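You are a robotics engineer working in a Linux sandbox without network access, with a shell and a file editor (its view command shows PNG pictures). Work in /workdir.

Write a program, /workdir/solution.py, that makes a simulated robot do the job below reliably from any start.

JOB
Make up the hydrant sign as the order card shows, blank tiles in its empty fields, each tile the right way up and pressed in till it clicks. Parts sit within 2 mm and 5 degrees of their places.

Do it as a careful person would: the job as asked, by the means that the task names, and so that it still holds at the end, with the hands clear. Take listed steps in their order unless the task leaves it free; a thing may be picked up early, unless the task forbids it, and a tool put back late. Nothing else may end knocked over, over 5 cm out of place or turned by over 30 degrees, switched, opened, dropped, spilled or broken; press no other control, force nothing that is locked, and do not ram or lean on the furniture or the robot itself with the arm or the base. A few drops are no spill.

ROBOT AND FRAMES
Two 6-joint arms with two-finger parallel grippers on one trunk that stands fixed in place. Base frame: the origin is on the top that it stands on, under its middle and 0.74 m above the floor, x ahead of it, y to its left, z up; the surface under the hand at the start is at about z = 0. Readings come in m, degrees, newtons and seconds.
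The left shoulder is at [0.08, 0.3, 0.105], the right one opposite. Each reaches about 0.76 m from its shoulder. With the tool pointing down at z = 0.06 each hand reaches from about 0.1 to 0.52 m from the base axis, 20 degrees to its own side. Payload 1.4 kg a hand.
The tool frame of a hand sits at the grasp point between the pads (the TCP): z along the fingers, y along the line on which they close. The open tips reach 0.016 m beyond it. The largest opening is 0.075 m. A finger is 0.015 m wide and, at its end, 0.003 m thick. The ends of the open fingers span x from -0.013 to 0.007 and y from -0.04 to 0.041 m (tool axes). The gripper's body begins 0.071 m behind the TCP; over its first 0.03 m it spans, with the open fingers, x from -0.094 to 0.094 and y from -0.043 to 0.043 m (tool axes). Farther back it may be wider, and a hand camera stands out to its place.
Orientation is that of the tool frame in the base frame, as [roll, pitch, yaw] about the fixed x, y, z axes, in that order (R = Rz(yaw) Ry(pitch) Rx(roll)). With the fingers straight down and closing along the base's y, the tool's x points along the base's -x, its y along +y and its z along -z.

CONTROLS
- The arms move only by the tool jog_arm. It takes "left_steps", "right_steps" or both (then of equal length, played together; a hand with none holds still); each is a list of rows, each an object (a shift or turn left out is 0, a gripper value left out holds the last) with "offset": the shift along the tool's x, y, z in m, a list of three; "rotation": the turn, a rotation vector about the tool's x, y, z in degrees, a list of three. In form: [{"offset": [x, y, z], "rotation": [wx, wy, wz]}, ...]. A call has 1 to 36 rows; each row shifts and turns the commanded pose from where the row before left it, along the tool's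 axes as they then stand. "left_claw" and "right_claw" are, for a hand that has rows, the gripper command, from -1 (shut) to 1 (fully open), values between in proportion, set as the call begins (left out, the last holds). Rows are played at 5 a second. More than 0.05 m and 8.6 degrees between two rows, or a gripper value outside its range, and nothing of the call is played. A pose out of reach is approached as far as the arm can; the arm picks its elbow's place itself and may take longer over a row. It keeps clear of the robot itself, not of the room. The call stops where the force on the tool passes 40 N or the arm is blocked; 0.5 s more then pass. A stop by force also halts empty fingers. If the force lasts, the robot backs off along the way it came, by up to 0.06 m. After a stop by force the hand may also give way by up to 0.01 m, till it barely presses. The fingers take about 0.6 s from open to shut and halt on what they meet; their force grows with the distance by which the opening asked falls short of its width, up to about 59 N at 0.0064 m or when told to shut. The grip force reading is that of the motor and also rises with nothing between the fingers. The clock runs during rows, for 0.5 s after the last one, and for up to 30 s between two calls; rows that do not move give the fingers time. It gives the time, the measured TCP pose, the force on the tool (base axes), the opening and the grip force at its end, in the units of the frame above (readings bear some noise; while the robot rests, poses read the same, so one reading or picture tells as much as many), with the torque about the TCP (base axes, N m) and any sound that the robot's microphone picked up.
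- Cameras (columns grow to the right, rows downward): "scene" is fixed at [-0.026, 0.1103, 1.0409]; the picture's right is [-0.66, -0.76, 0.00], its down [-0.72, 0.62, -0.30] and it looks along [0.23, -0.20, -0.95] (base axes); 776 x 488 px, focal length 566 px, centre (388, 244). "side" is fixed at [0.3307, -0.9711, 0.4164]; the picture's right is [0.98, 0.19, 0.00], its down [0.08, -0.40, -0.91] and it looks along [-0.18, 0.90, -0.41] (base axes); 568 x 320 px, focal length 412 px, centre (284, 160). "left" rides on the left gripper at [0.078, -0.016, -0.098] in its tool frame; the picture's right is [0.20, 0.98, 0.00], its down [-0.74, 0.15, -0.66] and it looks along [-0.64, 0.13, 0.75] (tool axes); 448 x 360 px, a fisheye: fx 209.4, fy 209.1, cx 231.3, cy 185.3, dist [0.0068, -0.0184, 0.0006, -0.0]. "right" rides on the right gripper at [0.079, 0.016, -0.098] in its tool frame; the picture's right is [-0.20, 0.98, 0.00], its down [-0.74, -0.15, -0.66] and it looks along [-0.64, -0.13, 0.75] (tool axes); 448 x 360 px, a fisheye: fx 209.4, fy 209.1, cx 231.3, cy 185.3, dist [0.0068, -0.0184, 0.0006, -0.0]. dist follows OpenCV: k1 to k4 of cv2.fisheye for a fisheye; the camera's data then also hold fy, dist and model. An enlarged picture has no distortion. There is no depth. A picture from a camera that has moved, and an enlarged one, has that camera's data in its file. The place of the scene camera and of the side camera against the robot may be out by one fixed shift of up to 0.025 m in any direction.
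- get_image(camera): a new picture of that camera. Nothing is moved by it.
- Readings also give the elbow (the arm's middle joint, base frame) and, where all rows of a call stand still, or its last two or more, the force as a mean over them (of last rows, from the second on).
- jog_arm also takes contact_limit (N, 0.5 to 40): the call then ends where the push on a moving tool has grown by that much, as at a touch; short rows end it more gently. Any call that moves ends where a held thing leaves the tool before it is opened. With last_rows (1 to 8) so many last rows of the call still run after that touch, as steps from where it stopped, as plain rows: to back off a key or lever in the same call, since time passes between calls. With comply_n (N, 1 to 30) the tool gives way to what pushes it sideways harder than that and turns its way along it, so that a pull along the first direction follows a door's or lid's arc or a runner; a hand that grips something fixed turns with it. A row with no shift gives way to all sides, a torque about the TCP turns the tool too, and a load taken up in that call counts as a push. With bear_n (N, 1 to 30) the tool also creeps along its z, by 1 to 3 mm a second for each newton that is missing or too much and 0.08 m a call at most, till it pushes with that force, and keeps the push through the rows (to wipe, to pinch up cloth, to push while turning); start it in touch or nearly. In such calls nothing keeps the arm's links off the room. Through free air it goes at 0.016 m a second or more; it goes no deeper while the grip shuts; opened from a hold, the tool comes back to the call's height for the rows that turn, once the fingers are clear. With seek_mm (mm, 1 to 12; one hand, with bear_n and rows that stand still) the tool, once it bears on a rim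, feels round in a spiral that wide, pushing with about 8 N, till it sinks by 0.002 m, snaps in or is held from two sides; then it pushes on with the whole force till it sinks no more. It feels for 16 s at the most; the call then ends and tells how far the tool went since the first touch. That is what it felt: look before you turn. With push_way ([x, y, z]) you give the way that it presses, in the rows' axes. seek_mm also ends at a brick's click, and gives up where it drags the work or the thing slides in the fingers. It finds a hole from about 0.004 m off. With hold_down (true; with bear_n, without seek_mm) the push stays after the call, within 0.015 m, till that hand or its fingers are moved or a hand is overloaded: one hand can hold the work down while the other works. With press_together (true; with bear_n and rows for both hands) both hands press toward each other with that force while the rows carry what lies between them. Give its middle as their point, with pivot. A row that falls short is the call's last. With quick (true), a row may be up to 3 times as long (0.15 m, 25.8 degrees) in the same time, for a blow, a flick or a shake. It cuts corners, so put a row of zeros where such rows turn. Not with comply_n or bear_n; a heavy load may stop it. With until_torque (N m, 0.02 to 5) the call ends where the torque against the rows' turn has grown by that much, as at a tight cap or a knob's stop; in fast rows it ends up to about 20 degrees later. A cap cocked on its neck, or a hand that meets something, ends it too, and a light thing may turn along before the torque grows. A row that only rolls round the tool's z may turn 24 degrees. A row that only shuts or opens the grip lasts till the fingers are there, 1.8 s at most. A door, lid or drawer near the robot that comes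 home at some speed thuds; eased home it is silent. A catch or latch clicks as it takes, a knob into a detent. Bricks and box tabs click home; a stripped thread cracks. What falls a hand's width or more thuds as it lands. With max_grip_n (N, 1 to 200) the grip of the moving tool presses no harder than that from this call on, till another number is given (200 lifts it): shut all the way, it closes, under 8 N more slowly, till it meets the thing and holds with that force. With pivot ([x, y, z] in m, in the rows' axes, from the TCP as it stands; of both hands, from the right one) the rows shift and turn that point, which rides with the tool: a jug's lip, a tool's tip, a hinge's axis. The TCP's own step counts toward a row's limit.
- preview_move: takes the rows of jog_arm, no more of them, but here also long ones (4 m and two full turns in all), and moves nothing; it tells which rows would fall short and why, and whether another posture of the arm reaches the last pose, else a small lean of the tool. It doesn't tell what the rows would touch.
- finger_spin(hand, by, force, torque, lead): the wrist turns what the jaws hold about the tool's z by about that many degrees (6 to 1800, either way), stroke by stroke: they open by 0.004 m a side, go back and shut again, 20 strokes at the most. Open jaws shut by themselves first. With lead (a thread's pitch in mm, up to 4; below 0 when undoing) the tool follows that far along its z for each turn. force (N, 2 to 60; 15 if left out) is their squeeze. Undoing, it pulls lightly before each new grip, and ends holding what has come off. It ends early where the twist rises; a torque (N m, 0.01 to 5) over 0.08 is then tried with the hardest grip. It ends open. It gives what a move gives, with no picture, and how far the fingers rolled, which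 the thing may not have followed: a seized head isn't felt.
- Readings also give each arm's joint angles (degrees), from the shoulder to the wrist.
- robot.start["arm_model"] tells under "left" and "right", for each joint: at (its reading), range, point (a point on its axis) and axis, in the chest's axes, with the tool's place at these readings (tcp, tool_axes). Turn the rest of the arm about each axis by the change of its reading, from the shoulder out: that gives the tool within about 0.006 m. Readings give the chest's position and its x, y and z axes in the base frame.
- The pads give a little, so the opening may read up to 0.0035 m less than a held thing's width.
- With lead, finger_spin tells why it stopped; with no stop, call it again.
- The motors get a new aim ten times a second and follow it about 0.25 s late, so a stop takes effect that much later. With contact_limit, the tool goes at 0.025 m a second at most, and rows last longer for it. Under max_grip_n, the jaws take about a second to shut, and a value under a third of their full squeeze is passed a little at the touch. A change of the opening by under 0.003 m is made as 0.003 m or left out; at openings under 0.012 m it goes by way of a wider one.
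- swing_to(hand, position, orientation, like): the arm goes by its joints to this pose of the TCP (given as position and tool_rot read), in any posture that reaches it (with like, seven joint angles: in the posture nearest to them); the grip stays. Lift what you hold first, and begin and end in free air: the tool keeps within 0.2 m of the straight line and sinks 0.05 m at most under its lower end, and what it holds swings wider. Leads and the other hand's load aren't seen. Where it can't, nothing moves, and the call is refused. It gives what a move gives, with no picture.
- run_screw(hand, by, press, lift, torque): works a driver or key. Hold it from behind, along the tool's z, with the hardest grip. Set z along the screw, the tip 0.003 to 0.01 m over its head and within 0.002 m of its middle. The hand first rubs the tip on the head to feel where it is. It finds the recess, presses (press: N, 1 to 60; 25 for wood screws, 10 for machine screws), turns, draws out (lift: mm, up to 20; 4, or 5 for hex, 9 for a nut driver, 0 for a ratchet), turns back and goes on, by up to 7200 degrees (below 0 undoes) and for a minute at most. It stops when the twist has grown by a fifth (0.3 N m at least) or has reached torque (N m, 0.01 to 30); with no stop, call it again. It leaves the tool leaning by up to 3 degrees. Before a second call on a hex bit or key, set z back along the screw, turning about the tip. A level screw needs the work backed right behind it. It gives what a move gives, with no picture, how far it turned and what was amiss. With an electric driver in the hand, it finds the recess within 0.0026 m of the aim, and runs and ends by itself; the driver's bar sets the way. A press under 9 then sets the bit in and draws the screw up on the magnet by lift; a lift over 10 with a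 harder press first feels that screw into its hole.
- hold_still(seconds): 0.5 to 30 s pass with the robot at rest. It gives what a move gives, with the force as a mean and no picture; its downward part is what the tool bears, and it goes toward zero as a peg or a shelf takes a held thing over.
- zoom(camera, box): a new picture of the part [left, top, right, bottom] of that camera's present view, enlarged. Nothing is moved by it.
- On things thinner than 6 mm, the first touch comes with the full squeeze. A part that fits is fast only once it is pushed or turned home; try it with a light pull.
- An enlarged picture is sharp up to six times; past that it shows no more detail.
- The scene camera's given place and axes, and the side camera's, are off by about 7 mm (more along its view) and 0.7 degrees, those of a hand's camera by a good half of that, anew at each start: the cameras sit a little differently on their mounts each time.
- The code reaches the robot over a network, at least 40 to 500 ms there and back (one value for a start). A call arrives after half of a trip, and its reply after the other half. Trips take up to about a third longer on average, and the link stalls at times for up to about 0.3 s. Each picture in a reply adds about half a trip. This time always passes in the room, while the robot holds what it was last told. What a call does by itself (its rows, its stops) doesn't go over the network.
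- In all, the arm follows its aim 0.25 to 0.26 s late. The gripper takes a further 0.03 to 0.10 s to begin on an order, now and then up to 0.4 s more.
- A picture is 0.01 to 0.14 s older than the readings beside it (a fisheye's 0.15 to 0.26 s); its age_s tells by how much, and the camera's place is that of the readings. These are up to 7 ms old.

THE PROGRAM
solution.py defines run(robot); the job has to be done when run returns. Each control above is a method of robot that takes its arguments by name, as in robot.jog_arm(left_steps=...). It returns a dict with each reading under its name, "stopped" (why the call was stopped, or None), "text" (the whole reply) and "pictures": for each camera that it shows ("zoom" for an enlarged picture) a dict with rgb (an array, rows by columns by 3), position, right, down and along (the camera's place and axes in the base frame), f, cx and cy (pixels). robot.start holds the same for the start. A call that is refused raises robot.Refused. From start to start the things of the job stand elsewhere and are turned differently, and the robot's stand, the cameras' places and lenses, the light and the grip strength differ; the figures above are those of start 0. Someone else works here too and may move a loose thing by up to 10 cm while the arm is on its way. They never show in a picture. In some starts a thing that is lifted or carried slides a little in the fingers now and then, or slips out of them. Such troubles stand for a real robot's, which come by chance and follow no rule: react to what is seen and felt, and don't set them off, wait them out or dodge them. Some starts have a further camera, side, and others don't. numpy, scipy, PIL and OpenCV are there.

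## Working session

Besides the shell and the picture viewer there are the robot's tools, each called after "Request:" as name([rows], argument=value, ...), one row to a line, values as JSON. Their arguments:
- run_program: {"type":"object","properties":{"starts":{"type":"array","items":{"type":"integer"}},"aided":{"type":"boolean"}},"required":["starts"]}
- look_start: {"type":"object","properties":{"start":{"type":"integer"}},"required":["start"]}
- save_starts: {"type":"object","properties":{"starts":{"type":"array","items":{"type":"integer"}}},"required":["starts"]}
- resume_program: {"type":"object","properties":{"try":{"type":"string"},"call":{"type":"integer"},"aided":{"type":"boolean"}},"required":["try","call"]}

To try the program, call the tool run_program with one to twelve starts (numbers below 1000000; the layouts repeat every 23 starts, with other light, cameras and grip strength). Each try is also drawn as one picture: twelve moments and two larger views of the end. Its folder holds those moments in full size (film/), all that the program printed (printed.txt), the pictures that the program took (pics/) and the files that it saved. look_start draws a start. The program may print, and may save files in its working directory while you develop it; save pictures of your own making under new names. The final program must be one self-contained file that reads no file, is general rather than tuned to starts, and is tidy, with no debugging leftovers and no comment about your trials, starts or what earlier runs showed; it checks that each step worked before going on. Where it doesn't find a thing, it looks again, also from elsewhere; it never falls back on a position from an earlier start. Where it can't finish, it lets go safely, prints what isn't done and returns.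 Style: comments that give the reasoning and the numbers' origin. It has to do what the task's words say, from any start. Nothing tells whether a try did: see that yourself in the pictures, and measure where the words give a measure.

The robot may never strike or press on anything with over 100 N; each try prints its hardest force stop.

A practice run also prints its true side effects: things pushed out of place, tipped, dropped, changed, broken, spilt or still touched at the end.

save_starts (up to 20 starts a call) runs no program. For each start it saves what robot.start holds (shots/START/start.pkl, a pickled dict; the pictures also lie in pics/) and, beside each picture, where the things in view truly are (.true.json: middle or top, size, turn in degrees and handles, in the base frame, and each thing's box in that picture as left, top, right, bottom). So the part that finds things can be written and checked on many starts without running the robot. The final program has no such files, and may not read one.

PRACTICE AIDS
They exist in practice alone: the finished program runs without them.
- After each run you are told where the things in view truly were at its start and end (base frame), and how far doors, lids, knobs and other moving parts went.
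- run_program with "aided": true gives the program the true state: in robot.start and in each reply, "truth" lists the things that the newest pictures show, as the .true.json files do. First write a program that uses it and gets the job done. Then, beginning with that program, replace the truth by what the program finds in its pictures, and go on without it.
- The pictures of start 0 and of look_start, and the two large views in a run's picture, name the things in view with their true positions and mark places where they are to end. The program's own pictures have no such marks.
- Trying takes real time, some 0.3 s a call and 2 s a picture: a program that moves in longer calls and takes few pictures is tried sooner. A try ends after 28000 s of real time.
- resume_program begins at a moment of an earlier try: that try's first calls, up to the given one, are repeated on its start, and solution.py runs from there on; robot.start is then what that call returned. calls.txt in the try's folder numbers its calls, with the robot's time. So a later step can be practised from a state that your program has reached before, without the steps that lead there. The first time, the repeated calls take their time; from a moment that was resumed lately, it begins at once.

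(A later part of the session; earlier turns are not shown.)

```bash
cd /workdir; cat src/40_job.py
```

```text
# ---------------------------------------------------------------------------
# The job
# ---------------------------------------------------------------------------
FOLDED = np.array([0.0, 0.0, 100.0, 80.0, 90.0, 0.0])  # hand down, 0.25 m from the shoulder and 0.15 m up
ASIDE = np.r_[-70.0, FOLDED[1:]]  # the same, swung outward: clear of the scene camera's sight of the sign
PARKED = np.array([-120.0, 10.0, 95.0, 75.0, 90.0, 0.0])  # outward and back, clear of the scene camera's sight

GRIP = 4.7  # the fingertips over a held tile's foot: they clear the sign by 1.8 mm when it lies in its recess
TRAVEL = 28.0  # the fingertips over the sign on the way: a held tile, a set one, 10 mm of sag and 8 to spare
DIP = 1 / 14  # mm a degree: so far the corner of a leaning finger's rounded end sinks below its middle
POISED = 2 * THICK  # the last descent to a tile starts so high that every joint breaks loose from its friction
FINGER_GAP = 5.5  # between an open finger and its tile: 2.5 mm of the hand's error and 3 of the gripper's step
BACK = 3.5  # a tile dips in so far from the recess's walls: the hand is placed to 2 mm, and sways on the way down
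ASTRAY = 30.0  # a tile farther than this from where it is expected has been moved: the cameras err by less
REFUSALS = 20  # so many grips the robot may refuse before a tile counts as out of reach


def pointing_down(x, y, tips, yaw):
    """The tool with its fingertips at a height and its camera toward a yaw."""
    return level(x, y, tips + TIPS, yaw) @ POINT_DOWN


class Grip:
    """A way to hold a tile, with the camera toward a yaw in the tile's frame.

    Close to the robot's body the hand has to come askew, and leaning away from its camera's side.
    """

    def __init__(self, size, yaw, skew=0, lean=0):
        self.yaw, self.plain = yaw, yaw % 180 == skew == 0 and abs(lean) < 15
        self.width = size[0] if yaw % 180 else size[1]
        # The fingers are 15 mm wide; askew, they meet the tile with their edges.
        self.widest = (self.width + 15 * abs(np.sin(np.radians(skew)))) / np.cos(np.radians(skew))
        self.opening = self.widest + 2 * (FINGER_GAP if self.plain else FINGER_GAP + 2)
        hand = shift(z=abs(lean) * DIP) @ pose(turn_by((0, -lean, 0))) @ pointing_down(0, 0, 0, 0)
        # Only a tile that goes into its recess needs the fingertips at an exact height over its foot.
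        height, self.leeway = (GRIP, 1.2) if self.plain else (2.8, 2.0)
        self.tool = level(0, 0, height - THICK, yaw + skew) @ hand
        self.squaring = level(0, 0, 0, -skew)  # undoes the turn that the shutting fingers give the tile


class Roll(Grip):
    """A grip by a tile's ends, to swing it toward the camera's side so far that it falls on to its next face."""

    def __init__(self, size, yaw):
        self.size, across = size, min(size[:2])
        # Two fifths of the way from its tipping point to a quarter turn. That is 78 degrees at most: just what
        # the table leaves between the rack behind the fingers (26) and the camera before them (52).
        self.angle = 36 + 0.6 * np.degrees(np.arctan2(across, height_of(size)))
        super().__init__(size, yaw, 0, self.angle / 3)
        # Held near the edge that comes up, the tile lifts the camera farther off the table.
        self.tool = pose(place=turn_by((0, 0, yaw))[:, 0] * (3.5 - across / 2)) @ self.tool

    def swung(self, place):
        """The pose of the tile when it is swung over a place, 6 mm high: the leaning hand droops by up to 10."""
        swung = place @ pose(turn_by(self.angle * turn_by((0, 0, self.yaw))[:, 1]))
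        return shift(z=TABLE + 6 - carry(swung, box_corners(self.size))[:, 2].min()) @ swung


class Rake:
    """The shut fingertips over a point of the table: rolled, and leaning so that they point toward the arm's foot."""

    opening = 0.0

    def __init__(self, height, outward, roll, lean):
        hand = level(0, 0, height + abs(lean) * DIP, heading(outward))
        self.tool = hand @ pose(turn_by((0, lean, 0))) @ pointing_down(0, 0, 0, 180 + roll)


def grips_for(size):
    """All grips, the plainest first. Too far askew, the fingers would miss the ends of a long tile."""
    ways = product((0, 15, -15, 28, -28, 38, -38, 47, -47), (0, 15, -22, 25), (0, 180, 90, 270))
    return [Grip(size, yaw, skew, lean) for skew, lean, yaw in ways
            if abs(skew) <= 25 * (size[1] / size[0]) ** (1 if yaw % 180 else -1)]


def seat(field):
    """The pose of a field's tile when it is home."""
    return shift(*FIELDS[field][:2], PROUD)


def touching(field, other):
    """Whether only a rib lies between two fields: their middles are then 27.4 mm apart at most, else 37 or more."""
    return {field, other} <= set(range(len(FIELDS))) and norm(np.subtract(FIELDS[field][:2], FIELDS[other][:2])) < 30


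def tipped(field, way, back, depth, share=1.0):
    """A tile with its corner toward `way` lowest, `back` short of the recess's corner and `depth` in it.

    With the whole `share` of the tilt each side rises by 2.2 mm, so only that corner is below the rim.
    """
    x, y, size = FIELDS[field]
    corner = np.r_[way * size / 2, -THICK]
    slopes = np.degrees(2.2 / np.array(size)) * way * share
    tilt = turn_by((-slopes[1], slopes[0], 0))
    return pose(tilt, np.r_[(x, y) + corner[:2] - way * back, -depth] - tilt @ corner)


def pointing_at(place, target):
    """The tool at a place with its fingers toward a target and its camera above them."""
    way = np.subtract(target, place)
    lean = np.degrees(np.arccos(-way[2] / norm(way)))
    return level(*place, heading(way) + 180) @ POINT_DOWN @ pose(turn_by((0, -lean, 0)))


class Job:
    """What is known of the table, and all that is done on it."""

    def __init__(self, robot):
        self.robot = robot
        self.arms = [Arm(robot, name) for name in ("left", "right")]
        self.working = None  # the arm that is out of its parking place
        self.scene = self.scene_view = None  # the scene camera's whole picture, and its view of the sign
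        self.base = self.card = None  # the poses of the robot's base and of the card
        self.order = None  # for each field, the ink that the card shows in it
        self.before = None  # the scene camera's picture of the holder when all was last in order there
        self.loose = []  # the tiles on the table
        self.patches = []  # what is white on the table but fits no tile
        self.filled = set()  # the fields that hold their tile
        self.carried = None  # the tile in the working hand, its pose in the tool's frame, and the grip
        self.last = None  # the tile that was last taken up and has not been set
        self.lost = []  # where tiles have slipped from the fingers
        self.swung = None  # the pose in which a tile was last let go to roll it over
        self.strokes = 0  # how often a hand has raked
        self.reached = {}  # for each field, the ways in which the arms get to it
        self.failed = []  # the arms and tool poses that did not work out

    # -- keeping clear --
    def blocks(self):
        """The holder, the sign and the tiles in it, each as the pose of its top and its size."""
        tiles = [(seat(field), FIELDS[field][2]) for field in self.filled]
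        return [(shift(z=top), size) for size, top in STAND] + tiles

    def heights(self, points):
        """How high the table, the holder or the sign is under some points."""
        heights = np.full(len(points), TABLE)
        hollows = [(shift(x, y, -RECESS), np.add(size, PLAY))
                   for field, (x, y, size) in enumerate(FIELDS) if field not in self.filled]
        for top, size in self.blocks() + hollows:
            heights[rectangle_distance(points - top[:3, 3], size) < 0] = top[2, 3]
        return heights

    def clearance(self, arm, angles, opening, tiles=()):
        """The least distance in mm of the hand from the card, the sign, the mast, the other arm and the given tiles.

        The gripper's body and the camera are boxes round their given places. The wrist's joints are balls and
        the mast and the other arm's shoulder are posts, each a little wider than the pictures show it.
        """
        tool = arm.tool(angles)
        body = [(x, y, z) for x in (-94, 0) for y in (-52, 0, 52) for z in (-75, -115)]
        camera = [(x, y, z) for x in (70, 98) for y in (-30, 30) for z in (-85, -120)]
        points = carry(tool, np.r_[finger_points(opening, -1), finger_points(opening, 1), body, camera])
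        wrist = carry(inverse(arm.sign), arm.chain(angles + arm.offsets)[2][3:])
        radii = np.r_[np.zeros(len(points)), 50, 50, 40]
        points = np.r_[points, wrist]
        plates = [(self.base @ shift(*other.points[0, :2], FOOT_PLATE[1]), FOOT_PLATE[0]) for other in self.arms]
        gaps = []
        for top, size in self.blocks() + plates + [(tile.place, tile.size) for tile in tiles]:
            local = carry(inverse(top), points)
            gaps.append(np.maximum(rectangle_distance(local, size), local[:, 2]))
        posts = [(self.base[:2, 3], 35)] + [(other.foot()[:2], 70) for other in self.arms if other is not arm]
        gaps += [np.linalg.norm(points[:, :2] - middle, axis=1) - radius for middle, radius in posts]
        if self.card is not None:  # the card with its stand fills all that lies behind its board
            left, right, bottom, top = CARD_BOARD
            x, y, z = carry(inverse(self.card), points).T
            gaps.append(np.max([z, left - x, x - right, y - top], axis=0) - 6)
        return float((np.min(gaps, axis=0) - radii).min())

    def sweep(self, arm, start, end):
        """From one posture to another by the joints, but with the fingertips' height changing evenly."""
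        heights = [arm.tool(angles)[2, 3] for angles in (start, end)]
        count = int(np.max(np.abs(end - start) / (5, 5, 6, 6, 6, 7))) + 1
        path = []
        for share in np.arange(1, count + 1) / count:
            angles = start + share * (end - start)
            tool = arm.tool(angles)
            levelled = arm.solve(shift(z=np.interp(share, (0, 1), heights) - tool[2, 3]) @ tool, margin=0)
            path.append(angles if levelled is None else levelled)
        return path

    def route(self, arm, goal, opening):
        """A way to a posture over all that lies on the table, round the card, the mast and the arm's own foot.

        Ever wider detours are tried till one leaves 12 mm, twice a known arm's error, or nearly as much as its ends do.
        """
        def stop(angles):
            tool = arm.lifted(arm.tool(angles))
            return arm.reach(arm.outward(tool, max(-drawn_in, room - arm.radius(tool))))

        tool = arm.tool(arm.aim)
        lift = arm.straight(tool, arm.lifted(tool), 10) if tool[2, 3] < TRAVEL + TIPS - 5 else [arm.aim]
        width = max(arm.opening(), opening or 0)
        ample = min(12, self.clearance(arm, lift[-1], width) - 3, self.clearance(arm, goal, width) - 3)
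        best, way = ample - 9, None  # if no way is ample, the widest does that leaves a quarter of that room
        for room, swivel, drawn_in in product((ELBOW_ROOM, CRAMPED), (0, -15, 15, -35), (0, 40, 80, 130, 200)):
            with suppress(Trouble):
                first, last, detour = stop(lift[-1]), stop(goal), np.r_[swivel, np.zeros(5)]
                stops = [lift[-1], first, first + detour, last + detour, last, goal]
                path = [angles for start, end in zip(stops, stops[1:]) if norm(end - start) > 0.5
                        for angles in self.sweep(arm, start, end)]
                least = min((self.clearance(arm, angles, width) for angles in path), default=ample)
                if least > best:
                    best, way = least, lift + path
            if best >= ample:
                break
        if way is None:
            raise Trouble(f"no clear way for the {arm.name} arm")
        return way

    def travel(self, arm, goal, opening=None):
        """Go to a posture along a clear way."""
        self.call_up(arm)
        if not arm.play(self.route(arm, goal, opening), opening):
            if arm.radius(arm.tool()) < CRAMPED:  # get out of the corner, or the next way ends there too
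                arm.play([arm.reach(arm.outward(arm.tool(), 15))] * 2)
            raise Trouble(f"the {arm.name} arm was stopped on its way")
        arm.swing(goal)

    def call_up(self, arm):
        """Only one arm is over the table at a time, so the two never meet."""
        if self.working is not arm:
            self.park()
            arm.swing(ASIDE)
            self.working = arm

    def park(self):
        arm = self.working
        if arm is not None:
            self.travel(arm, ASIDE)
            arm.swing(PARKED)
            self.working = None

    # -- the sign, the card and the tiles from afar --
    def scene_part(self, box):
        return Picture(self.robot.zoom(camera="scene", box=box)["pictures"]["zoom"])

    def scene_zoom(self, view, points):
        return self.scene_part(self.scene.box_round(view, points))

    def find_sign(self):
        """Find the sign with the scene camera or else with a hand's. It lies flat, and the card stands."""
        def flat_signs(picture):
            return [picture.camera @ view for view in framed_fields(picture) if tilt_of(picture.camera @ view) < 15]

        self.scene = Picture(self.robot.get_image(camera="scene")["pictures"]["scene"])
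        signs = flat_signs(self.scene)
        for arm, swivel in product(self.arms, (25, 55)):
            if not signs:
                for angles in (ASIDE, FOLDED, np.r_[swivel, 0, 100, 50, 90, 0]):  # the fingers 30 degrees forward
                    arm.swing(angles)
                signs = flat_signs(arm.look(arm.TABLE_BOX)[0])
                signs = [level(*sign[:2, 3], SIGN_HEIGHT, yaw_of(sign)) for sign in signs]
                for angles in (FOLDED, ASIDE, PARKED):
                    arm.swing(angles)
        if not signs:
            raise Trouble("the sign is not to be seen")
        guess = inverse(self.scene.camera) @ signs[0]
        picture = self.scene_zoom(guess, box_corners(np.add(SIGN, 40)))
        self.scene_view, agreement = search_sign(picture, [guess @ level(0, 0, 0, yaw) for yaw in (0, -4, 4)])
        if agreement < 0.6:  # most of the edges are rims of the recesses
            raise Trouble("the sign does not have the expected fields")
        sign = self.scene.camera @ self.scene_view
        dbg('sign', agreement, untwist(sign), untwist(signs[0]))  #DBG
        for arm in self.arms:
            # The camera's place is out by some centimetres, but the sign's height is known.
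            arm.sign = level(*sign[:2, 3], SIGN_HEIGHT, yaw_of(sign))
        self.find_base()

    def find_base(self):
        """The robot's base frame, from where the two arms find their feet."""
        found, given = np.array([arm.foot() for arm in self.arms]), np.array([arm.points[0] for arm in self.arms])
        yaw = heading(found[0] - found[1]) - heading(given[0] - given[1])
        self.base = level(*found.mean(0), yaw) @ shift(*-given.mean(0))

    def glance(self):
        """A picture of the holder with nothing in the way."""
        self.park()
        picture = self.scene_zoom(self.scene_view, box_corners(np.add(HOLDER, 90)))
        overlay('glance', picture)  #DBG
        return picture

    def read_card(self, picture, world, enlarge):
        """Take the order from a picture that shows the card's whole frame. Returns whether it does.

        `enlarge` gives a picture of some points of a view. Each field gets its own, since thin print fades in a
        coarse one; 40 mm round it make about the sixfold enlargement that the cameras have detail for.
        """
        for view in framed_fields(picture):
            if tilt_of(inverse(world) @ view) < 25:  # the sign itself
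                continue
            close = enlarge(view, box_corners(SIGN)[:4])
            view, agreement = fit_edges(close, view, lambda eye: PRINT_EDGES, (5, 3, 2), np.full(6, 100.0))
            dbg('card', agreement); overlay('card', close, (view, PRINT_EDGES))  #DBG
            if agreement > 0.9:  # nothing of it is hidden
                fields = [(view @ shift(x, y), size) for x, y, size in FIELDS]
                self.order = [read_ink(enlarge(field, box_corners(np.add(size, 80))), field, size)
                              for field, size in fields]
                # The card's drawing is larger than the sign, so it is farther off than it seems.
                self.card = inverse(world) @ pose(view[:3, :3], CARD_SCALE * view[:3, 3])
                dbg('card at', untwist(self.card))  #DBG
                return True
        return False

    def find_card(self):
        """Read the card with the scene camera or, where that does not see all of it, with a hand's."""
        self.park()
        if self.read_card(self.scene, self.scene_view, self.scene_zoom):
            return
        for aside in (0, -100, 100):
            for arm in sorted(self.arms, key=lambda arm: abs(arm.foot()[0])):
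                # From above the sign's near edge, with the fingers pointing at where a card behind it stands.
                angles = arm.solve(pointing_at((np.clip(arm.foot()[0], -80, 80), -70, 230), (aside, 240, 150)))
                if angles is None:
                    continue
                self.travel(arm, FOLDED)
                arm.swing(angles)
                arm.wait(1)
                picture, _, world = arm.look(arm.CARD_BOX)
                overlay('cardwide', picture)  #DBG
                found = self.read_card(picture, world, lambda *part: arm.look(arm.lens.box_round(*part))[0])
                arm.swing(FOLDED)
                if found:
                    return
        raise Trouble("the order card is not to be seen whole")

    def survey(self):
        """Find the loose tiles with the scene camera, in nine enlarged pictures that overlap by over a tile."""
        self.park()
        tiles, self.patches = [], []
        size = np.array([self.scene.width, self.scene.height])
        for corner in [(x, y) for x in (0, 0.3, 0.6) for y in (0, 0.3, 0.6)]:
            box = np.r_[size * corner, size * np.add(corner, 0.4)].astype(int)
            ground = self.scene.on_plane(self.scene_view @ shift(z=TABLE), box[[0, 1, 2, 1, 2, 3, 0, 3]].reshape(4, 2))
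            reach = carry(self.base, [(0, -750, 0), (620, 750, 0)])  # what either hand can get to
            low = np.maximum(ground[:, :2].min(0), reach[:, :2].min(0))
            high = np.minimum(ground[:, :2].max(0), reach[:, :2].max(0))
            if (high - low).min() < 60:
                continue
            picture = self.scene_part(box.tolist())
            found, patches = find_tiles(picture, self.scene_view, (low + high) / 2, 2 * ((high - low) // 2),
                                        picture.cover(self.standing(self.scene_view) + self.links(self.scene_view)))
            overlay('survey', picture, *[(self.scene_view @ t.place, tile_edges(t.size)) for t in found])  #DBG
            tiles += found
            self.patches += patches
        # Of a tile that still lies where it did, what a close look told is kept.
        self.loose = [old for old in self.loose if (old.visited or old.face_down) and any(map(old.lies_as, tiles))]
        self.note(tiles, NARROW[0])
        dbg('survey', [(t.size, t.place[:2, 3].round(), round(t.agreement, 2)) for t in self.patches + [t for t in self.loose if t.upset()]])  #DBG

    def note(self, tiles, apart):
        """Add those tiles to the loose ones that lie so far apart from them. Returns the new ones."""
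        known = len(self.loose)
        for tile in sorted(tiles, key=lambda tile: -tile.agreement):
            if all(tile.distance(other) > apart for other in self.loose):
                self.loose.append(tile)
        return self.loose[known:]

    def inspect(self, tiles):
        """While any tile is missing, read the print of these from close by."""
        for tile in tiles:
            if self.missing() and not tile.visited:
                for grip, arm in product(grips_for(tile.size), self.by_turn()):
                    if self.can_grip(arm, tile, tile.place, grip, -4) and self.rehearse(arm, tile.place, grip):
                        dbg('INSPECT', arm.name, tile.size, untwist(tile.place))  #DBG
                        with suppress(Trouble):
                            self.behold(arm, tile, grip)
                        break

    def search(self):
        """Look for missing tiles with the hands' cameras: among those with an unclear print, then everywhere."""
        self.inspect([tile for tile in self.loose if self.unclear(tile)])
        # Five ways out from each arm's foot, and the hand 0.18 and 0.33 m out: the pictures overlap.
        for arm, swivel, bend in product(self.by_turn(), (-75, -40, -5, 30, 65), ((22, 74, 82), (-15, 110, 85))):
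            angles = np.r_[swivel, bend, FOLDED[4:]]
            if self.missing() and self.clearance(arm, angles, OPENING) > 20:
                self.travel(arm, angles, OPENING)
                arm.wait(1)
                picture, _, world = arm.look(arm.TABLE_BOX)
                middle = picture.on_plane(world @ shift(z=TABLE), [(picture.width / 2, picture.height / 2)])[0]
                hidden = picture.cover(arm.fingers() + self.standing(world), 4)
                found, _ = find_tiles(picture, world, middle, (440, 440), hidden)
                overlay('search', picture, *[(world @ t.place, tile_edges(t.size)) for t in found])  #DBG
                self.inspect(self.note(found, ASTRAY))
        self.inspect(self.loose)

    def standing(self, world):
        """The sign and the card as bodies in a picture: their white is no tile."""
        bodies = [(world, box_corners((*SIGN, PROUD), PROUD))]
        if self.card is not None:
            left, right, bottom, top = CARD_BOARD
            bodies.append((world @ self.card, np.array([(x, y, 0) for x in (left, right) for y in (bottom, top)])))
        return bodies

    def links(self, world):
        """The upper arms and forearms, some 70 mm thick, as bodies in a picture: they are white as well."""
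        cube = np.array(list(product((-36, 36), repeat=3)))
        joints = [(world @ inverse(arm.sign), arm.chain(arm.aim + arm.offsets)[2]) for arm in self.arms]
        return [(view, np.r_[points[k] + cube, points[k + 1] + cube]) for view, points in joints for k in (1, 2)]

    def fields_for(self, tile):
        """The fields that a tile belongs in, each with the turn that sets it the right way up."""
        if tile.doubts >= 2 or tile.upset():
            return []
        distances = {(field, turn): ink_distance(self.order[field], ink)
                     for field in range(len(FIELDS)) if FIELDS[field][2] == tile.size
                     for turn, ink in ((0, tile.ink), (180, tile.ink[::-1, ::-1].copy()))}
        limit = min(min(distances.values()) + 0.05, SAME_INK)  # a 1 upside down is only 0.1 from an upright one
        fits = [fit for fit, distance in distances.items() if distance < limit]
        # H and 0 read the same upside down, but like all characters they are printed 0.2 mm above the middle.
        return [(field, turn) for field, turn in fits
                if (field, 180 - turn) not in fits or tile.rise * (90 - turn) >= 0]

    def unclear(self, tile):
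        """Whether it is open what a tile is."""
        return tile.doubts >= 2 or not (tile.upset() or self.fields_for(tile))

    # -- getting to know an arm --
    def viewpoints(self, arm):
        """Tool poses over the sign and, for an arm that does not reach it, some that look at it from afar.

        They differ in roll, reach and height, so that each joint's offset shows in a way of its own.
        """
        side = np.sign(arm.foot()[0])
        outward = 90 - 90 * side  # a camera at this yaw is on the arm's own side
        for x, y, tips, turn in ((30, -10, 55, 45), (30, -10, 45, 90), (60, 40, 30, 0), (-10, 40, 30, 0),
                                 (-60, -50, 30, 0), (60, -50, 30, 0), (20, -20, 35, -35), (30, 0, 30, 130),
                                 (80, 0, 30, 45), (50, -30, 30, 20)):
            yield pointing_down(side * x, y, tips, outward - side * turn)
        for out, height, spin in ((420, 110, 0), (470, 70, 30), (470, 70, -30), (350, 120, 0), (500, 60, 0),
                                  (420, 80, 40), (420, 80, -40)):
            place = np.r_[arm.foot()[:2] * (1 - out / norm(arm.foot()[:2])), height]
            # The camera sees between the fingertips at 32 degrees to the fingers.
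            yield pointing_at(place, (0, 0, 0)) @ level(0, 0, 0, spin) @ pose(turn_by((0, 32, 0)))

    def sight(self, arm, angles):
        """Look at the empty sign from a posture and learn from it. Returns the picture."""
        self.travel(arm, angles, OPENING)
        arm.wait(1)
        picture, angles, view = arm.look(arm.WIDE_BOX)
        agreement = 0.0
        if arm.sightings:
            view, agreement = fit_edges(picture, view, sign_edges(), (12, 6, 3, 2), np.full(6, 100.0),
                                        picture.cover(arm.fingers(), 10))
        if agreement < 0.7:  # most of the given 6 degrees of error are in the wrist's pitch
            view, agreement = search_sign(picture, [
                inverse(arm.tool(angles + (0, 0, 0, pitch, 0, 0)) @ arm.mount) @ level(0, 0, z, yaw)
                for pitch in (-6, -3, 0, 3, 6) for z in (-8, 0, 8) for yaw in (-3, 0, 3)])
        dbg(arm.name, 'sight', agreement, angles); overlay('cal', picture, (view, sign_edges()))  #DBG
        if agreement > 0.7:
            arm.sightings.append((angles, view))
            arm.calibrate()
        return picture

    def acquaint(self, arm):
        """Find where hand and camera truly are. Three views fix the 15 unknowns; six leave as many to check them."""
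        pictures = []
        for tool in self.viewpoints(arm):
            angles = arm.solve(tool)
            if len(arm.sightings) < 6 and angles is not None and self.clearance(arm, angles, OPENING) >= 12:
                with suppress(Trouble):  # there are more viewpoints than are needed
                    pictures.append(self.sight(arm, angles))
        if len(arm.sightings) >= 3:
            arm.tips = pictures[0], self.find_tips(arm, pictures)
            arm.calibrate()
            keep('tips_' + arm.name, (pictures[0].__dict__, np.max([p.rgb[..., 0] for p in pictures], axis=0).astype(np.float32), arm.tips[1], arm.mount, arm.given_mount))  #DBG

    def find_tips(self, arm, pictures):
        """The pixels of the open fingers' front corners.

        A recess or the T behind a fingertip looks like a part of it. So the hand moves about till each
        has been seen twice against a light ground: the outline then no longer depends on how it is taken.
        """
        middle = arm.tool(arm.aim)
        for count in range(20):
            # In red, all of the sign is lighter than the fingers.
            second, brightest = np.sort([picture.rgb[..., 0] for picture in pictures], axis=0)[-2:].astype(np.float32)
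            corners = [find_tip_corners(pictures[0], image, arm.mount, shade)
                       for image, shade in ((brightest, 0.5), (brightest, 0.35), (brightest, 0.65), (second, 0.5))]
            dbg('tips', len(pictures), np.ptp(corners, axis=0).ravel(), corners[0].ravel())  #DBG
            if np.ptp(corners, axis=0).max() < 2:
                break
            # Steps of the golden angle along a spiral spread the places evenly, out to a tile's length.
            angles = arm.solve(pose(place=turn_by((0, 0, 137.5 * count))[:, 0] * (12 + 1.4 * count)) @ middle)
            if angles is not None and self.clearance(arm, angles, OPENING) > 12:
                arm.play([angles] * 2)
                pictures.append(arm.look(arm.WIDE_BOX)[0])
        return corners[0]

    def prepare(self):
        """Find the sign, read the card, get to know the arms, and find a tile for every field."""
        for arm in self.arms:
            arm.swing(FOLDED)
            arm.swing(ASIDE)
            arm.swing(PARKED)
        self.find_sign()
        self.find_card()
        for arm in self.arms:
            self.acquaint(arm)
        self.find_base()
        self.find_card()  # a hand that is not yet known misplaces it by some centimetres
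        self.survey()
        self.before = self.glance()
        dbg('loose', len(self.loose), self.missing())  #DBG
        self.search()
```

```bash
cd /workdir; cat src/50_handle.py; cat dev/tips.py
```

```text
    # -- taking a tile --
    def behold(self, arm, tile, grip):
        """Bring the hand over a tile and renew what is known of it. Returns its place as this arm finds it."""
        self.travel(arm, arm.reach(arm.lifted(tile.place @ grip.tool)), grip.opening)
        arm.wait(1)
        picture, _, world = arm.look(arm.TILE_BOX)
        hidden = picture.cover(arm.fingers() + self.standing(world), 4)
        found, _ = find_tiles(picture, world, tile.place[:2, 3], (160, 160), hidden, True)
        overlay('tiles', picture, *[(world @ t.place, tile_edges(t.size)) for t in found])  #DBG
        seen, tile.visited = min(found, key=tile.distance, default=None), True
        if seen is None or tile.distance(seen) > ASTRAY:
            tile.doubts += 1
            raise Trouble("a tile is not where it was seen")
        if abs(yaw_of(inverse(tile.place) @ seen.place)) > 90:
            seen.turn()
        dbg('seen', seen.agreement, untwist(inverse(tile.place) @ seen.place), seen.size, 'rise', ink_rise(picture, world @ seen.place, seen.size))  #DBG
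        covered = picture.flatten(world @ seen.place, np.subtract(seen.size, 3), INK_SCALE, hidden)[0] > 0
        tile.ink = np.where(covered, tile.ink if seen.size == tile.size else 0, seen.ink)  # a fingertip is no print
        # Up to 10 mm are this arm's own error, which the tile's neighbours share.
        if seen.size != tile.size or tile.distance(seen) > 10 or abs(yaw_of(inverse(tile.place) @ seen.place)) > 5:
            tile.size, tile.place = seen.size, lying(seen.size, seen.place)
        elif grip.plain and not covered.any():  # the camera is then as far from the tile's top as from its foot
            tile.rise = ink_rise(picture, world @ seen.place, tile.size)
        return seen.place

    def settle(self, arm, tile, place, grip):
        """Lower the open fingers beside a tile on the table. Returns its pose in the tool's frame.

        Within 2.5 mm and 2 degrees, the pads hold it by most of their width and it can still be set level.
        """
        bias = 0.0
        for _ in range(10):
            # Small moves stick and jump, so each try is a whole descent.
            arm.play([arm.reach(arm.lifted(place @ grip.tool, POISED))] * 2)
            arm.creep(arm.reach(shift(z=bias) @ place @ grip.tool))
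            picture, _, world = arm.look(arm.NEAR_BOX)
            view, agreement = fit_tile(picture, world @ place, tile.size, ON_TABLE, picture.cover(arm.fingers(), 4))
            overlay('near', picture, (view, tile_edges(tile.size)))  #DBG
            dbg('nearmoved', untwist(inverse(world @ place) @ view))  #DBG
            if agreement < 0.7 or norm(view[:3, 3] - (world @ place)[:3, 3]) > 10:
                raise Trouble("a tile has gone from under the hand")
            place, held = inverse(world) @ view, arm.mount @ view
            off = untwist(inverse(grip.tool @ held))
            dbg('near', bias, agreement, 'place', untwist(place), 'off', off)  #DBG
            if np.abs(off[:2]).max() < 2.5 and abs(off[2]) < grip.leeway and np.abs(off[3:5]).max() < 2:
                return held
            bias = np.clip(bias - 0.3 * off[2], -2, 2)
        raise Trouble("the fingers do not settle beside a tile")

    def take(self, arm, tile, held, grip):
        """Grip the tile between the fingers and lift it."""
        arm.wait(4, 0)
        self.loose = [other for other in self.loose if other is not tile]
        # The fingers square the tile up between them; along them it stays as it lay.
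        off = twist(untwist(held @ grip.tool) * (1, 0, 1, 0, 1, 0))
        self.carried = tile, off @ inverse(grip.squaring @ grip.tool), grip
        self.last, tile.doubts = tile, 0
        path = arm.straight(arm.tool(), arm.lifted(arm.tool()), 8)
        arm.play(path + path[-1:])
        self.check_hold(arm)

    def check_grip(self, arm, picture, over_table=False):
        """See how the tile sits in the hand. Returns its pose in the tool's frame.

        It can only slide along the pads and swing between them, so the fit leaves little else free. More than
        4 mm out, a quarter of a pad's width is off it; then it is laid down and gripped anew.
        """
        tile, held, grip = self.carried
        edges = tile_edges(tile.size, over_table)
        doubt = np.array([0.5, 0.2, 0.5, 0.3, 1, 0.3] if over_table else [0.2, 0.1, 0.2, 0.2, 0.5, 0.2])
        hidden, fits = picture.cover(arm.fingers(), 7 if over_table else 4), []
        for slid in (0, -1.5, 1.5, -3, 3):
            fits.append(fit_edges(picture, inverse(arm.mount) @ held @ shift(slid), edges,
                                  (8, 5, 3, 2) if over_table else (5, 3, 2), doubt, hidden))
            if fits[-1][1] > (0.6 if over_table else 0.35):  # over the sign it is white on white
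                break
        view, agreement = max(fits, key=lambda fit: fit[1])
        moved = untwist(inverse(held) @ arm.mount @ view)
        dbg('held', agreement, arm.opening(), untwist(POINT_DOWN @ arm.mount @ view), 'moved', moved)  #DBG
        overlay('held', picture, (view, edges))  #DBG
        if over_table or norm(moved[:3]) > 0.7 or norm(moved[3:]) > 2:  # less is the scatter of a fit on white
            self.carried = tile, arm.mount @ view, grip
        off = untwist(inverse(grip.tool @ self.carried[1]))
        if agreement < 0.35 or abs(off[0]) > 4 or not -2.5 < off[2] < 2 or norm(off[3:]) > 6:
            raise Trouble("a tile has shifted in the fingers")
        return self.carried[1]

    def holding(self, arm):
        """Whether the opening is that of the carried tile; the pads give, by 3.5 mm at most."""
        return self.carried is not None and self.carried[2].width - 3.5 < arm.opening() < self.carried[2].widest + 1.5

    def check_hold(self, arm):
        if not self.holding(arm):
            raise Trouble("a tile has slipped from the fingers")

    def let_go(self, arm):
        """Open the fingers a little, with no strain left in the arm to drag the tile, and rise."""
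        arm.play([arm.angles()] * 2)
        arm.wait(2, arm.opening() + 9)
        self.carried = None
        arm.creep(arm.reach(arm.lifted(arm.tool(), 12)))

    def put(self, arm, place):
        """Lay the carried tile down at a place about below it, with 4 N: more than the joints' friction holds back."""
        tile, held, _ = self.carried
        tool = place @ inverse(held)
        self.check_hold(arm)
        low = arm.reach(shift(z=-2) @ tool)
        arm.play(arm.straight(arm.tool(), tool, 4) + [low + arm.leaning(low, np.array([0, 0, -4.0]), place[:3, 3])] * 3)
        lies = arm.tool() @ held
        dbg('put', untwist(inverse(place) @ lies), arm.force())  #DBG
        tile.place = lying(tile.size, lies)
        self.let_go(arm)
        self.loose.append(tile)

    def bring(self, arm, place):
        """Carry the tile over a place."""
        self.travel(arm, arm.reach(arm.lifted(place @ inverse(self.carried[1]))))

    def rake(self, tile, height):
        """Push a tile toward free ground with the fingertips so high over the table. Returns whether a hand could.

        The stroke ends 35 mm beyond the tile's middle, and a tile's length more must be clear ahead.
        """
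        middle = tile.place[:3, 3] * (1, 1, 0) + (0, 0, TABLE)
        free = self.free_places(tile, middle)[0] - middle[:2]
        ways = sorted((turn_by((0, 0, yaw))[:, 0] for yaw in range(0, 360, 20)), key=lambda way: -way[:2] @ free)
        # Rolled aside and leaning, the hand gets to within 60 mm of its arm's axis; upright and unrolled, to 150.
        hands = (0, 0), (-60, 0), (60, 0), (-60, 15), (60, 15), (-75, 30), (45, 30), (0, -35)
        for way, (roll, lean), arm in product(ways, hands, self.nearest_arms(tile)):
            rake = Rake(height, middle - arm.foot(), roll, lean)
            behind = np.abs(way @ tile.place[:3, :2]) @ tile.size[:2] / 2 + 14  # half a finger, and 6 mm for errors
            start, end, ahead = (pose(place=middle + far * way) for far in (-behind, 35, 65))
            clear = all(self.can_grip(arm, tile, place, rake, 2) for place in (start, end, ahead))
            if clear and self.rehearse(arm, start, rake):
                dbg('RAKE', arm.name, tile.size, middle, way, height, roll, lean)  #DBG
                start, end = start @ rake.tool, end @ rake.tool
                self.failed.append((arm, start))  # another time, another stroke
                self.strokes += 1
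                self.loose = [other for other in self.loose if other is not tile]
                self.travel(arm, arm.reach(arm.lifted(start)), 0)
                arm.play([arm.reach(arm.lifted(start, POISED))] * 2)
                arm.creep(arm.reach(start))
                arm.play(arm.straight(start, end, 3))
                dbg('raked', untwist(inverse(end) @ arm.tool()), arm.force())  #DBG
                arm.play([arm.reach(arm.outward(shift(z=6) @ arm.tool(), 3))] * 2)
                return True
        return False

    # -- setting a tile in its field --
    def locate(self, arm):
        """The tool's true pose over the sign, what turns true poses into the arm's own, and the picture."""
        picture, angles, world = arm.look(arm.SIGN_BOX)
        bodies = [(inverse(arm.mount) @ self.carried[1], box_corners(self.carried[0].size))] if self.carried else []
        edges, fits = sign_edges(self.filled), []
        for x, y in product((0, -3, 3), repeat=2):  # under load the hand is up to 4 mm from where the motors tell
            view = world @ shift(x, y)
            tiles = [(view @ seat(field), box_corners((*np.add(FIELDS[field][2], 2), PROUD + 1), 1))
                     for field in self.filled]
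            hidden = picture.cover(arm.fingers() + bodies + tiles, 4)
            # The motors tell the tilt well. Left free at first, it would let far rims latch on to their neighbours.
            for reaches, tilt in (((9, 5), 0.02), ((3, 2, 2), 0.5)):
                view, agreement = fit_edges(picture, view, edges, reaches, np.repeat((10, tilt), 3), hidden)
            fits.append((view, agreement))
            if agreement > 0.95:
                break
        view, agreement = max(fits, key=lambda fit: fit[1])
        overlay('locate', picture, (view, sign_edges(self.filled)))  #DBG
        tool = inverse(arm.mount @ view)
        dbg('locate', agreement, len(fits), untwist(inverse(tool) @ arm.tool(angles)), 'F', arm.force())  #DBG
        if agreement <= 0.8:
            raise Trouble("the hand's camera does not make out the sign")
        return tool, arm.tool(angles) @ inverse(tool), picture

    def insert(self, arm, field, turn):
        """Dip the carried tile's corner into its recess, slide it into the recess's corner, and level it.

        The soft arm cannot be placed to the recess's play, but the walls can place the tile. The pushes are of
        4 to 7 N: over the joints' friction, and far under what would shift the tile in the fingers.
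        Returns what turns true poses into the arm's own at this field.
        """
        upright = level(0, 0, 0, turn)
        held, drift = self.check_grip(arm, arm.look(arm.NEAR_BOX)[0], True) @ upright, np.eye(4)
        ways = self.corners_for(arm, field, (self.carried[2].yaw + turn) % 360)

        def aim(place, push=(0, 0), down=0.0):
            angles = arm.reach(drift @ place @ inverse(held))
            return angles + arm.leaning(angles, np.r_[way * push, -down], carry(drift @ place, (0, 0, -THICK)))

        self.bring(arm, tipped(field, ways[0], BACK, 0) @ upright)
        for way, down in zip(cycle(ways), (5, 5, 7, 7)):
            for _ in range(4):  # hover 7 mm up, till the corner is within 2 mm of its aim
                self.check_hold(arm)
                arm.creep(aim(tipped(field, way, BACK, -7)))
                tool, drift, picture = self.locate(arm)
                held = self.check_grip(arm, picture) @ upright
                off = untwist(inverse(tipped(field, way, BACK, -7)) @ tool @ held)
                dbg('hover', off)  #DBG
                if np.abs(off[:2]).max() < 2:
                    break
            # Down, across to one wall, along it to the other and back to the first, then level.
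            path = [aim(tipped(field, way, BACK, min(depth, 2)), down=min(down, (depth + 7) / 2))
                    for depth in range(-5, 10, 2)]
            path += [aim(tipped(field, way, (BACK, 0), 2), (0, push), down) for push in (2, 4, 6, 6)]
            path += [aim(tipped(field, way, 0, 2), push, down)
                     for push in ((2, 5), (4, 3), (6, 1), (6, 1), (4, 4), (1, 6), (1, 6))]
            path += [aim(tipped(field, way, 0, 2 + share, 1 - share), (2, 2), down + 2 * share)
                     for share in (0.25, 0.5, 0.75, 1, 1)]
            # A tile that is in its recess stays there when it is pushed back.
            path += [aim(tipped(field, way, 0, 3, 0), -push, down) for push in (1, 3, 4, 4)]
            arm.play(path)
            off = untwist(inverse(seat(field)) @ self.locate(arm)[0] @ held)
            dbg('flat', field, off)  #DBG
            # In the recess it stands 1.1 mm over its seat, on the rim 4 mm and pushed well aside.
            if np.abs(off[:2]).max() < 2.2 and off[2] < 2.8 and self.holding(arm):
                self.let_go(arm)
                return drift
            arm.play([arm.angles()] + [arm.reach(arm.lifted(arm.tool(), 12))] * 2)
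        raise Trouble("a tile does not go into its recess")

    def press(self, arm, field, drift):
        """Press a tile home with the tips of the shut fingers, harder by steps till it snaps.

        Push fits take 5 to 45 N, and the joints' friction up to 10 N more.
        """
        x, y, _ = FIELDS[field]
        yaw = 180 * round(yaw_of(arm.tool()) / 180)

        def aim(tips, down=0.0):
            tool = drift @ pointing_down(x, y, tips, yaw)
            angles = arm.reach(tool)
            return angles + arm.leaning(angles, np.array([0, 0, -down]), carry(tool, (0, 0, TIPS)))

        self.filled.add(field)
        descent = (10, 0), (10, 0), (10, 0), (7, 0), (4, 1), (2, 3), (1, 4), (1, 4)  # the fingers shut in three rows
        arm.play([aim(PROUD + height, down) for height, down in descent], 0)
        tips = carry(self.locate(arm)[0], (0, 0, TIPS)) - (x, y, PROUD)
        dbg('touch', tips)  #DBG
        if tips[2] > 3:  # as above: 1.1 mm in the recess, 4 on its rim
            self.filled.remove(field)
            raise Trouble("a tile lies on the rim of its recess")
        for down in (12, 20, 26, 32, 38, 44, 50, 56):
            if "snap" in arm.heard or not arm.play([aim(PROUD, down - 3)] + [aim(PROUD, down)] * 2):
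                break
            dbg('press', down, arm.force())  #DBG
        arm.play([aim(PROUD, down / 2), aim(PROUD), aim(PROUD + 10), aim(TRAVEL), aim(TRAVEL)])
        if "snap" not in arm.heard:
            self.filled.remove(field)
            self.last.face_down = True  # its back has no catch
            raise Trouble("a tile does not snap in")
from sol import *
import sys,glob
from mont import mont
ims=[];lab=[]
for f in sys.argv[1:]:
    pd,br,px,mount,given=pickle.load(open(f,'rb')); pic=_obj(Picture,pd) if False else Picture.__new__(Picture); pic.__dict__.update(pd)
    for k in range(2):
        c=pic.pixels(inverse(given),TIP_CORNERS[k]); p=cv2.getRectSubPix(br,(81,81),tuple(c)); p=cv2.resize(p,None,fx=3,fy=3,interpolation=cv2.INTER_CUBIC)
        p=cv2.cvtColor(np.clip(p,0,255).astype(np.uint8),cv2.COLOR_GRAY2BGR)
        cv2.circle(p,tuple(((px[k]-c+40)*3+1).round().astype(int).tolist()),2,(0,0,255),-1); cv2.circle(p,(121,121),2,(0,255,0),-1)
        ims.append(p); lab.append(f[-22:-4])
mont(ims,4,'view/a.png',1,lab)
```

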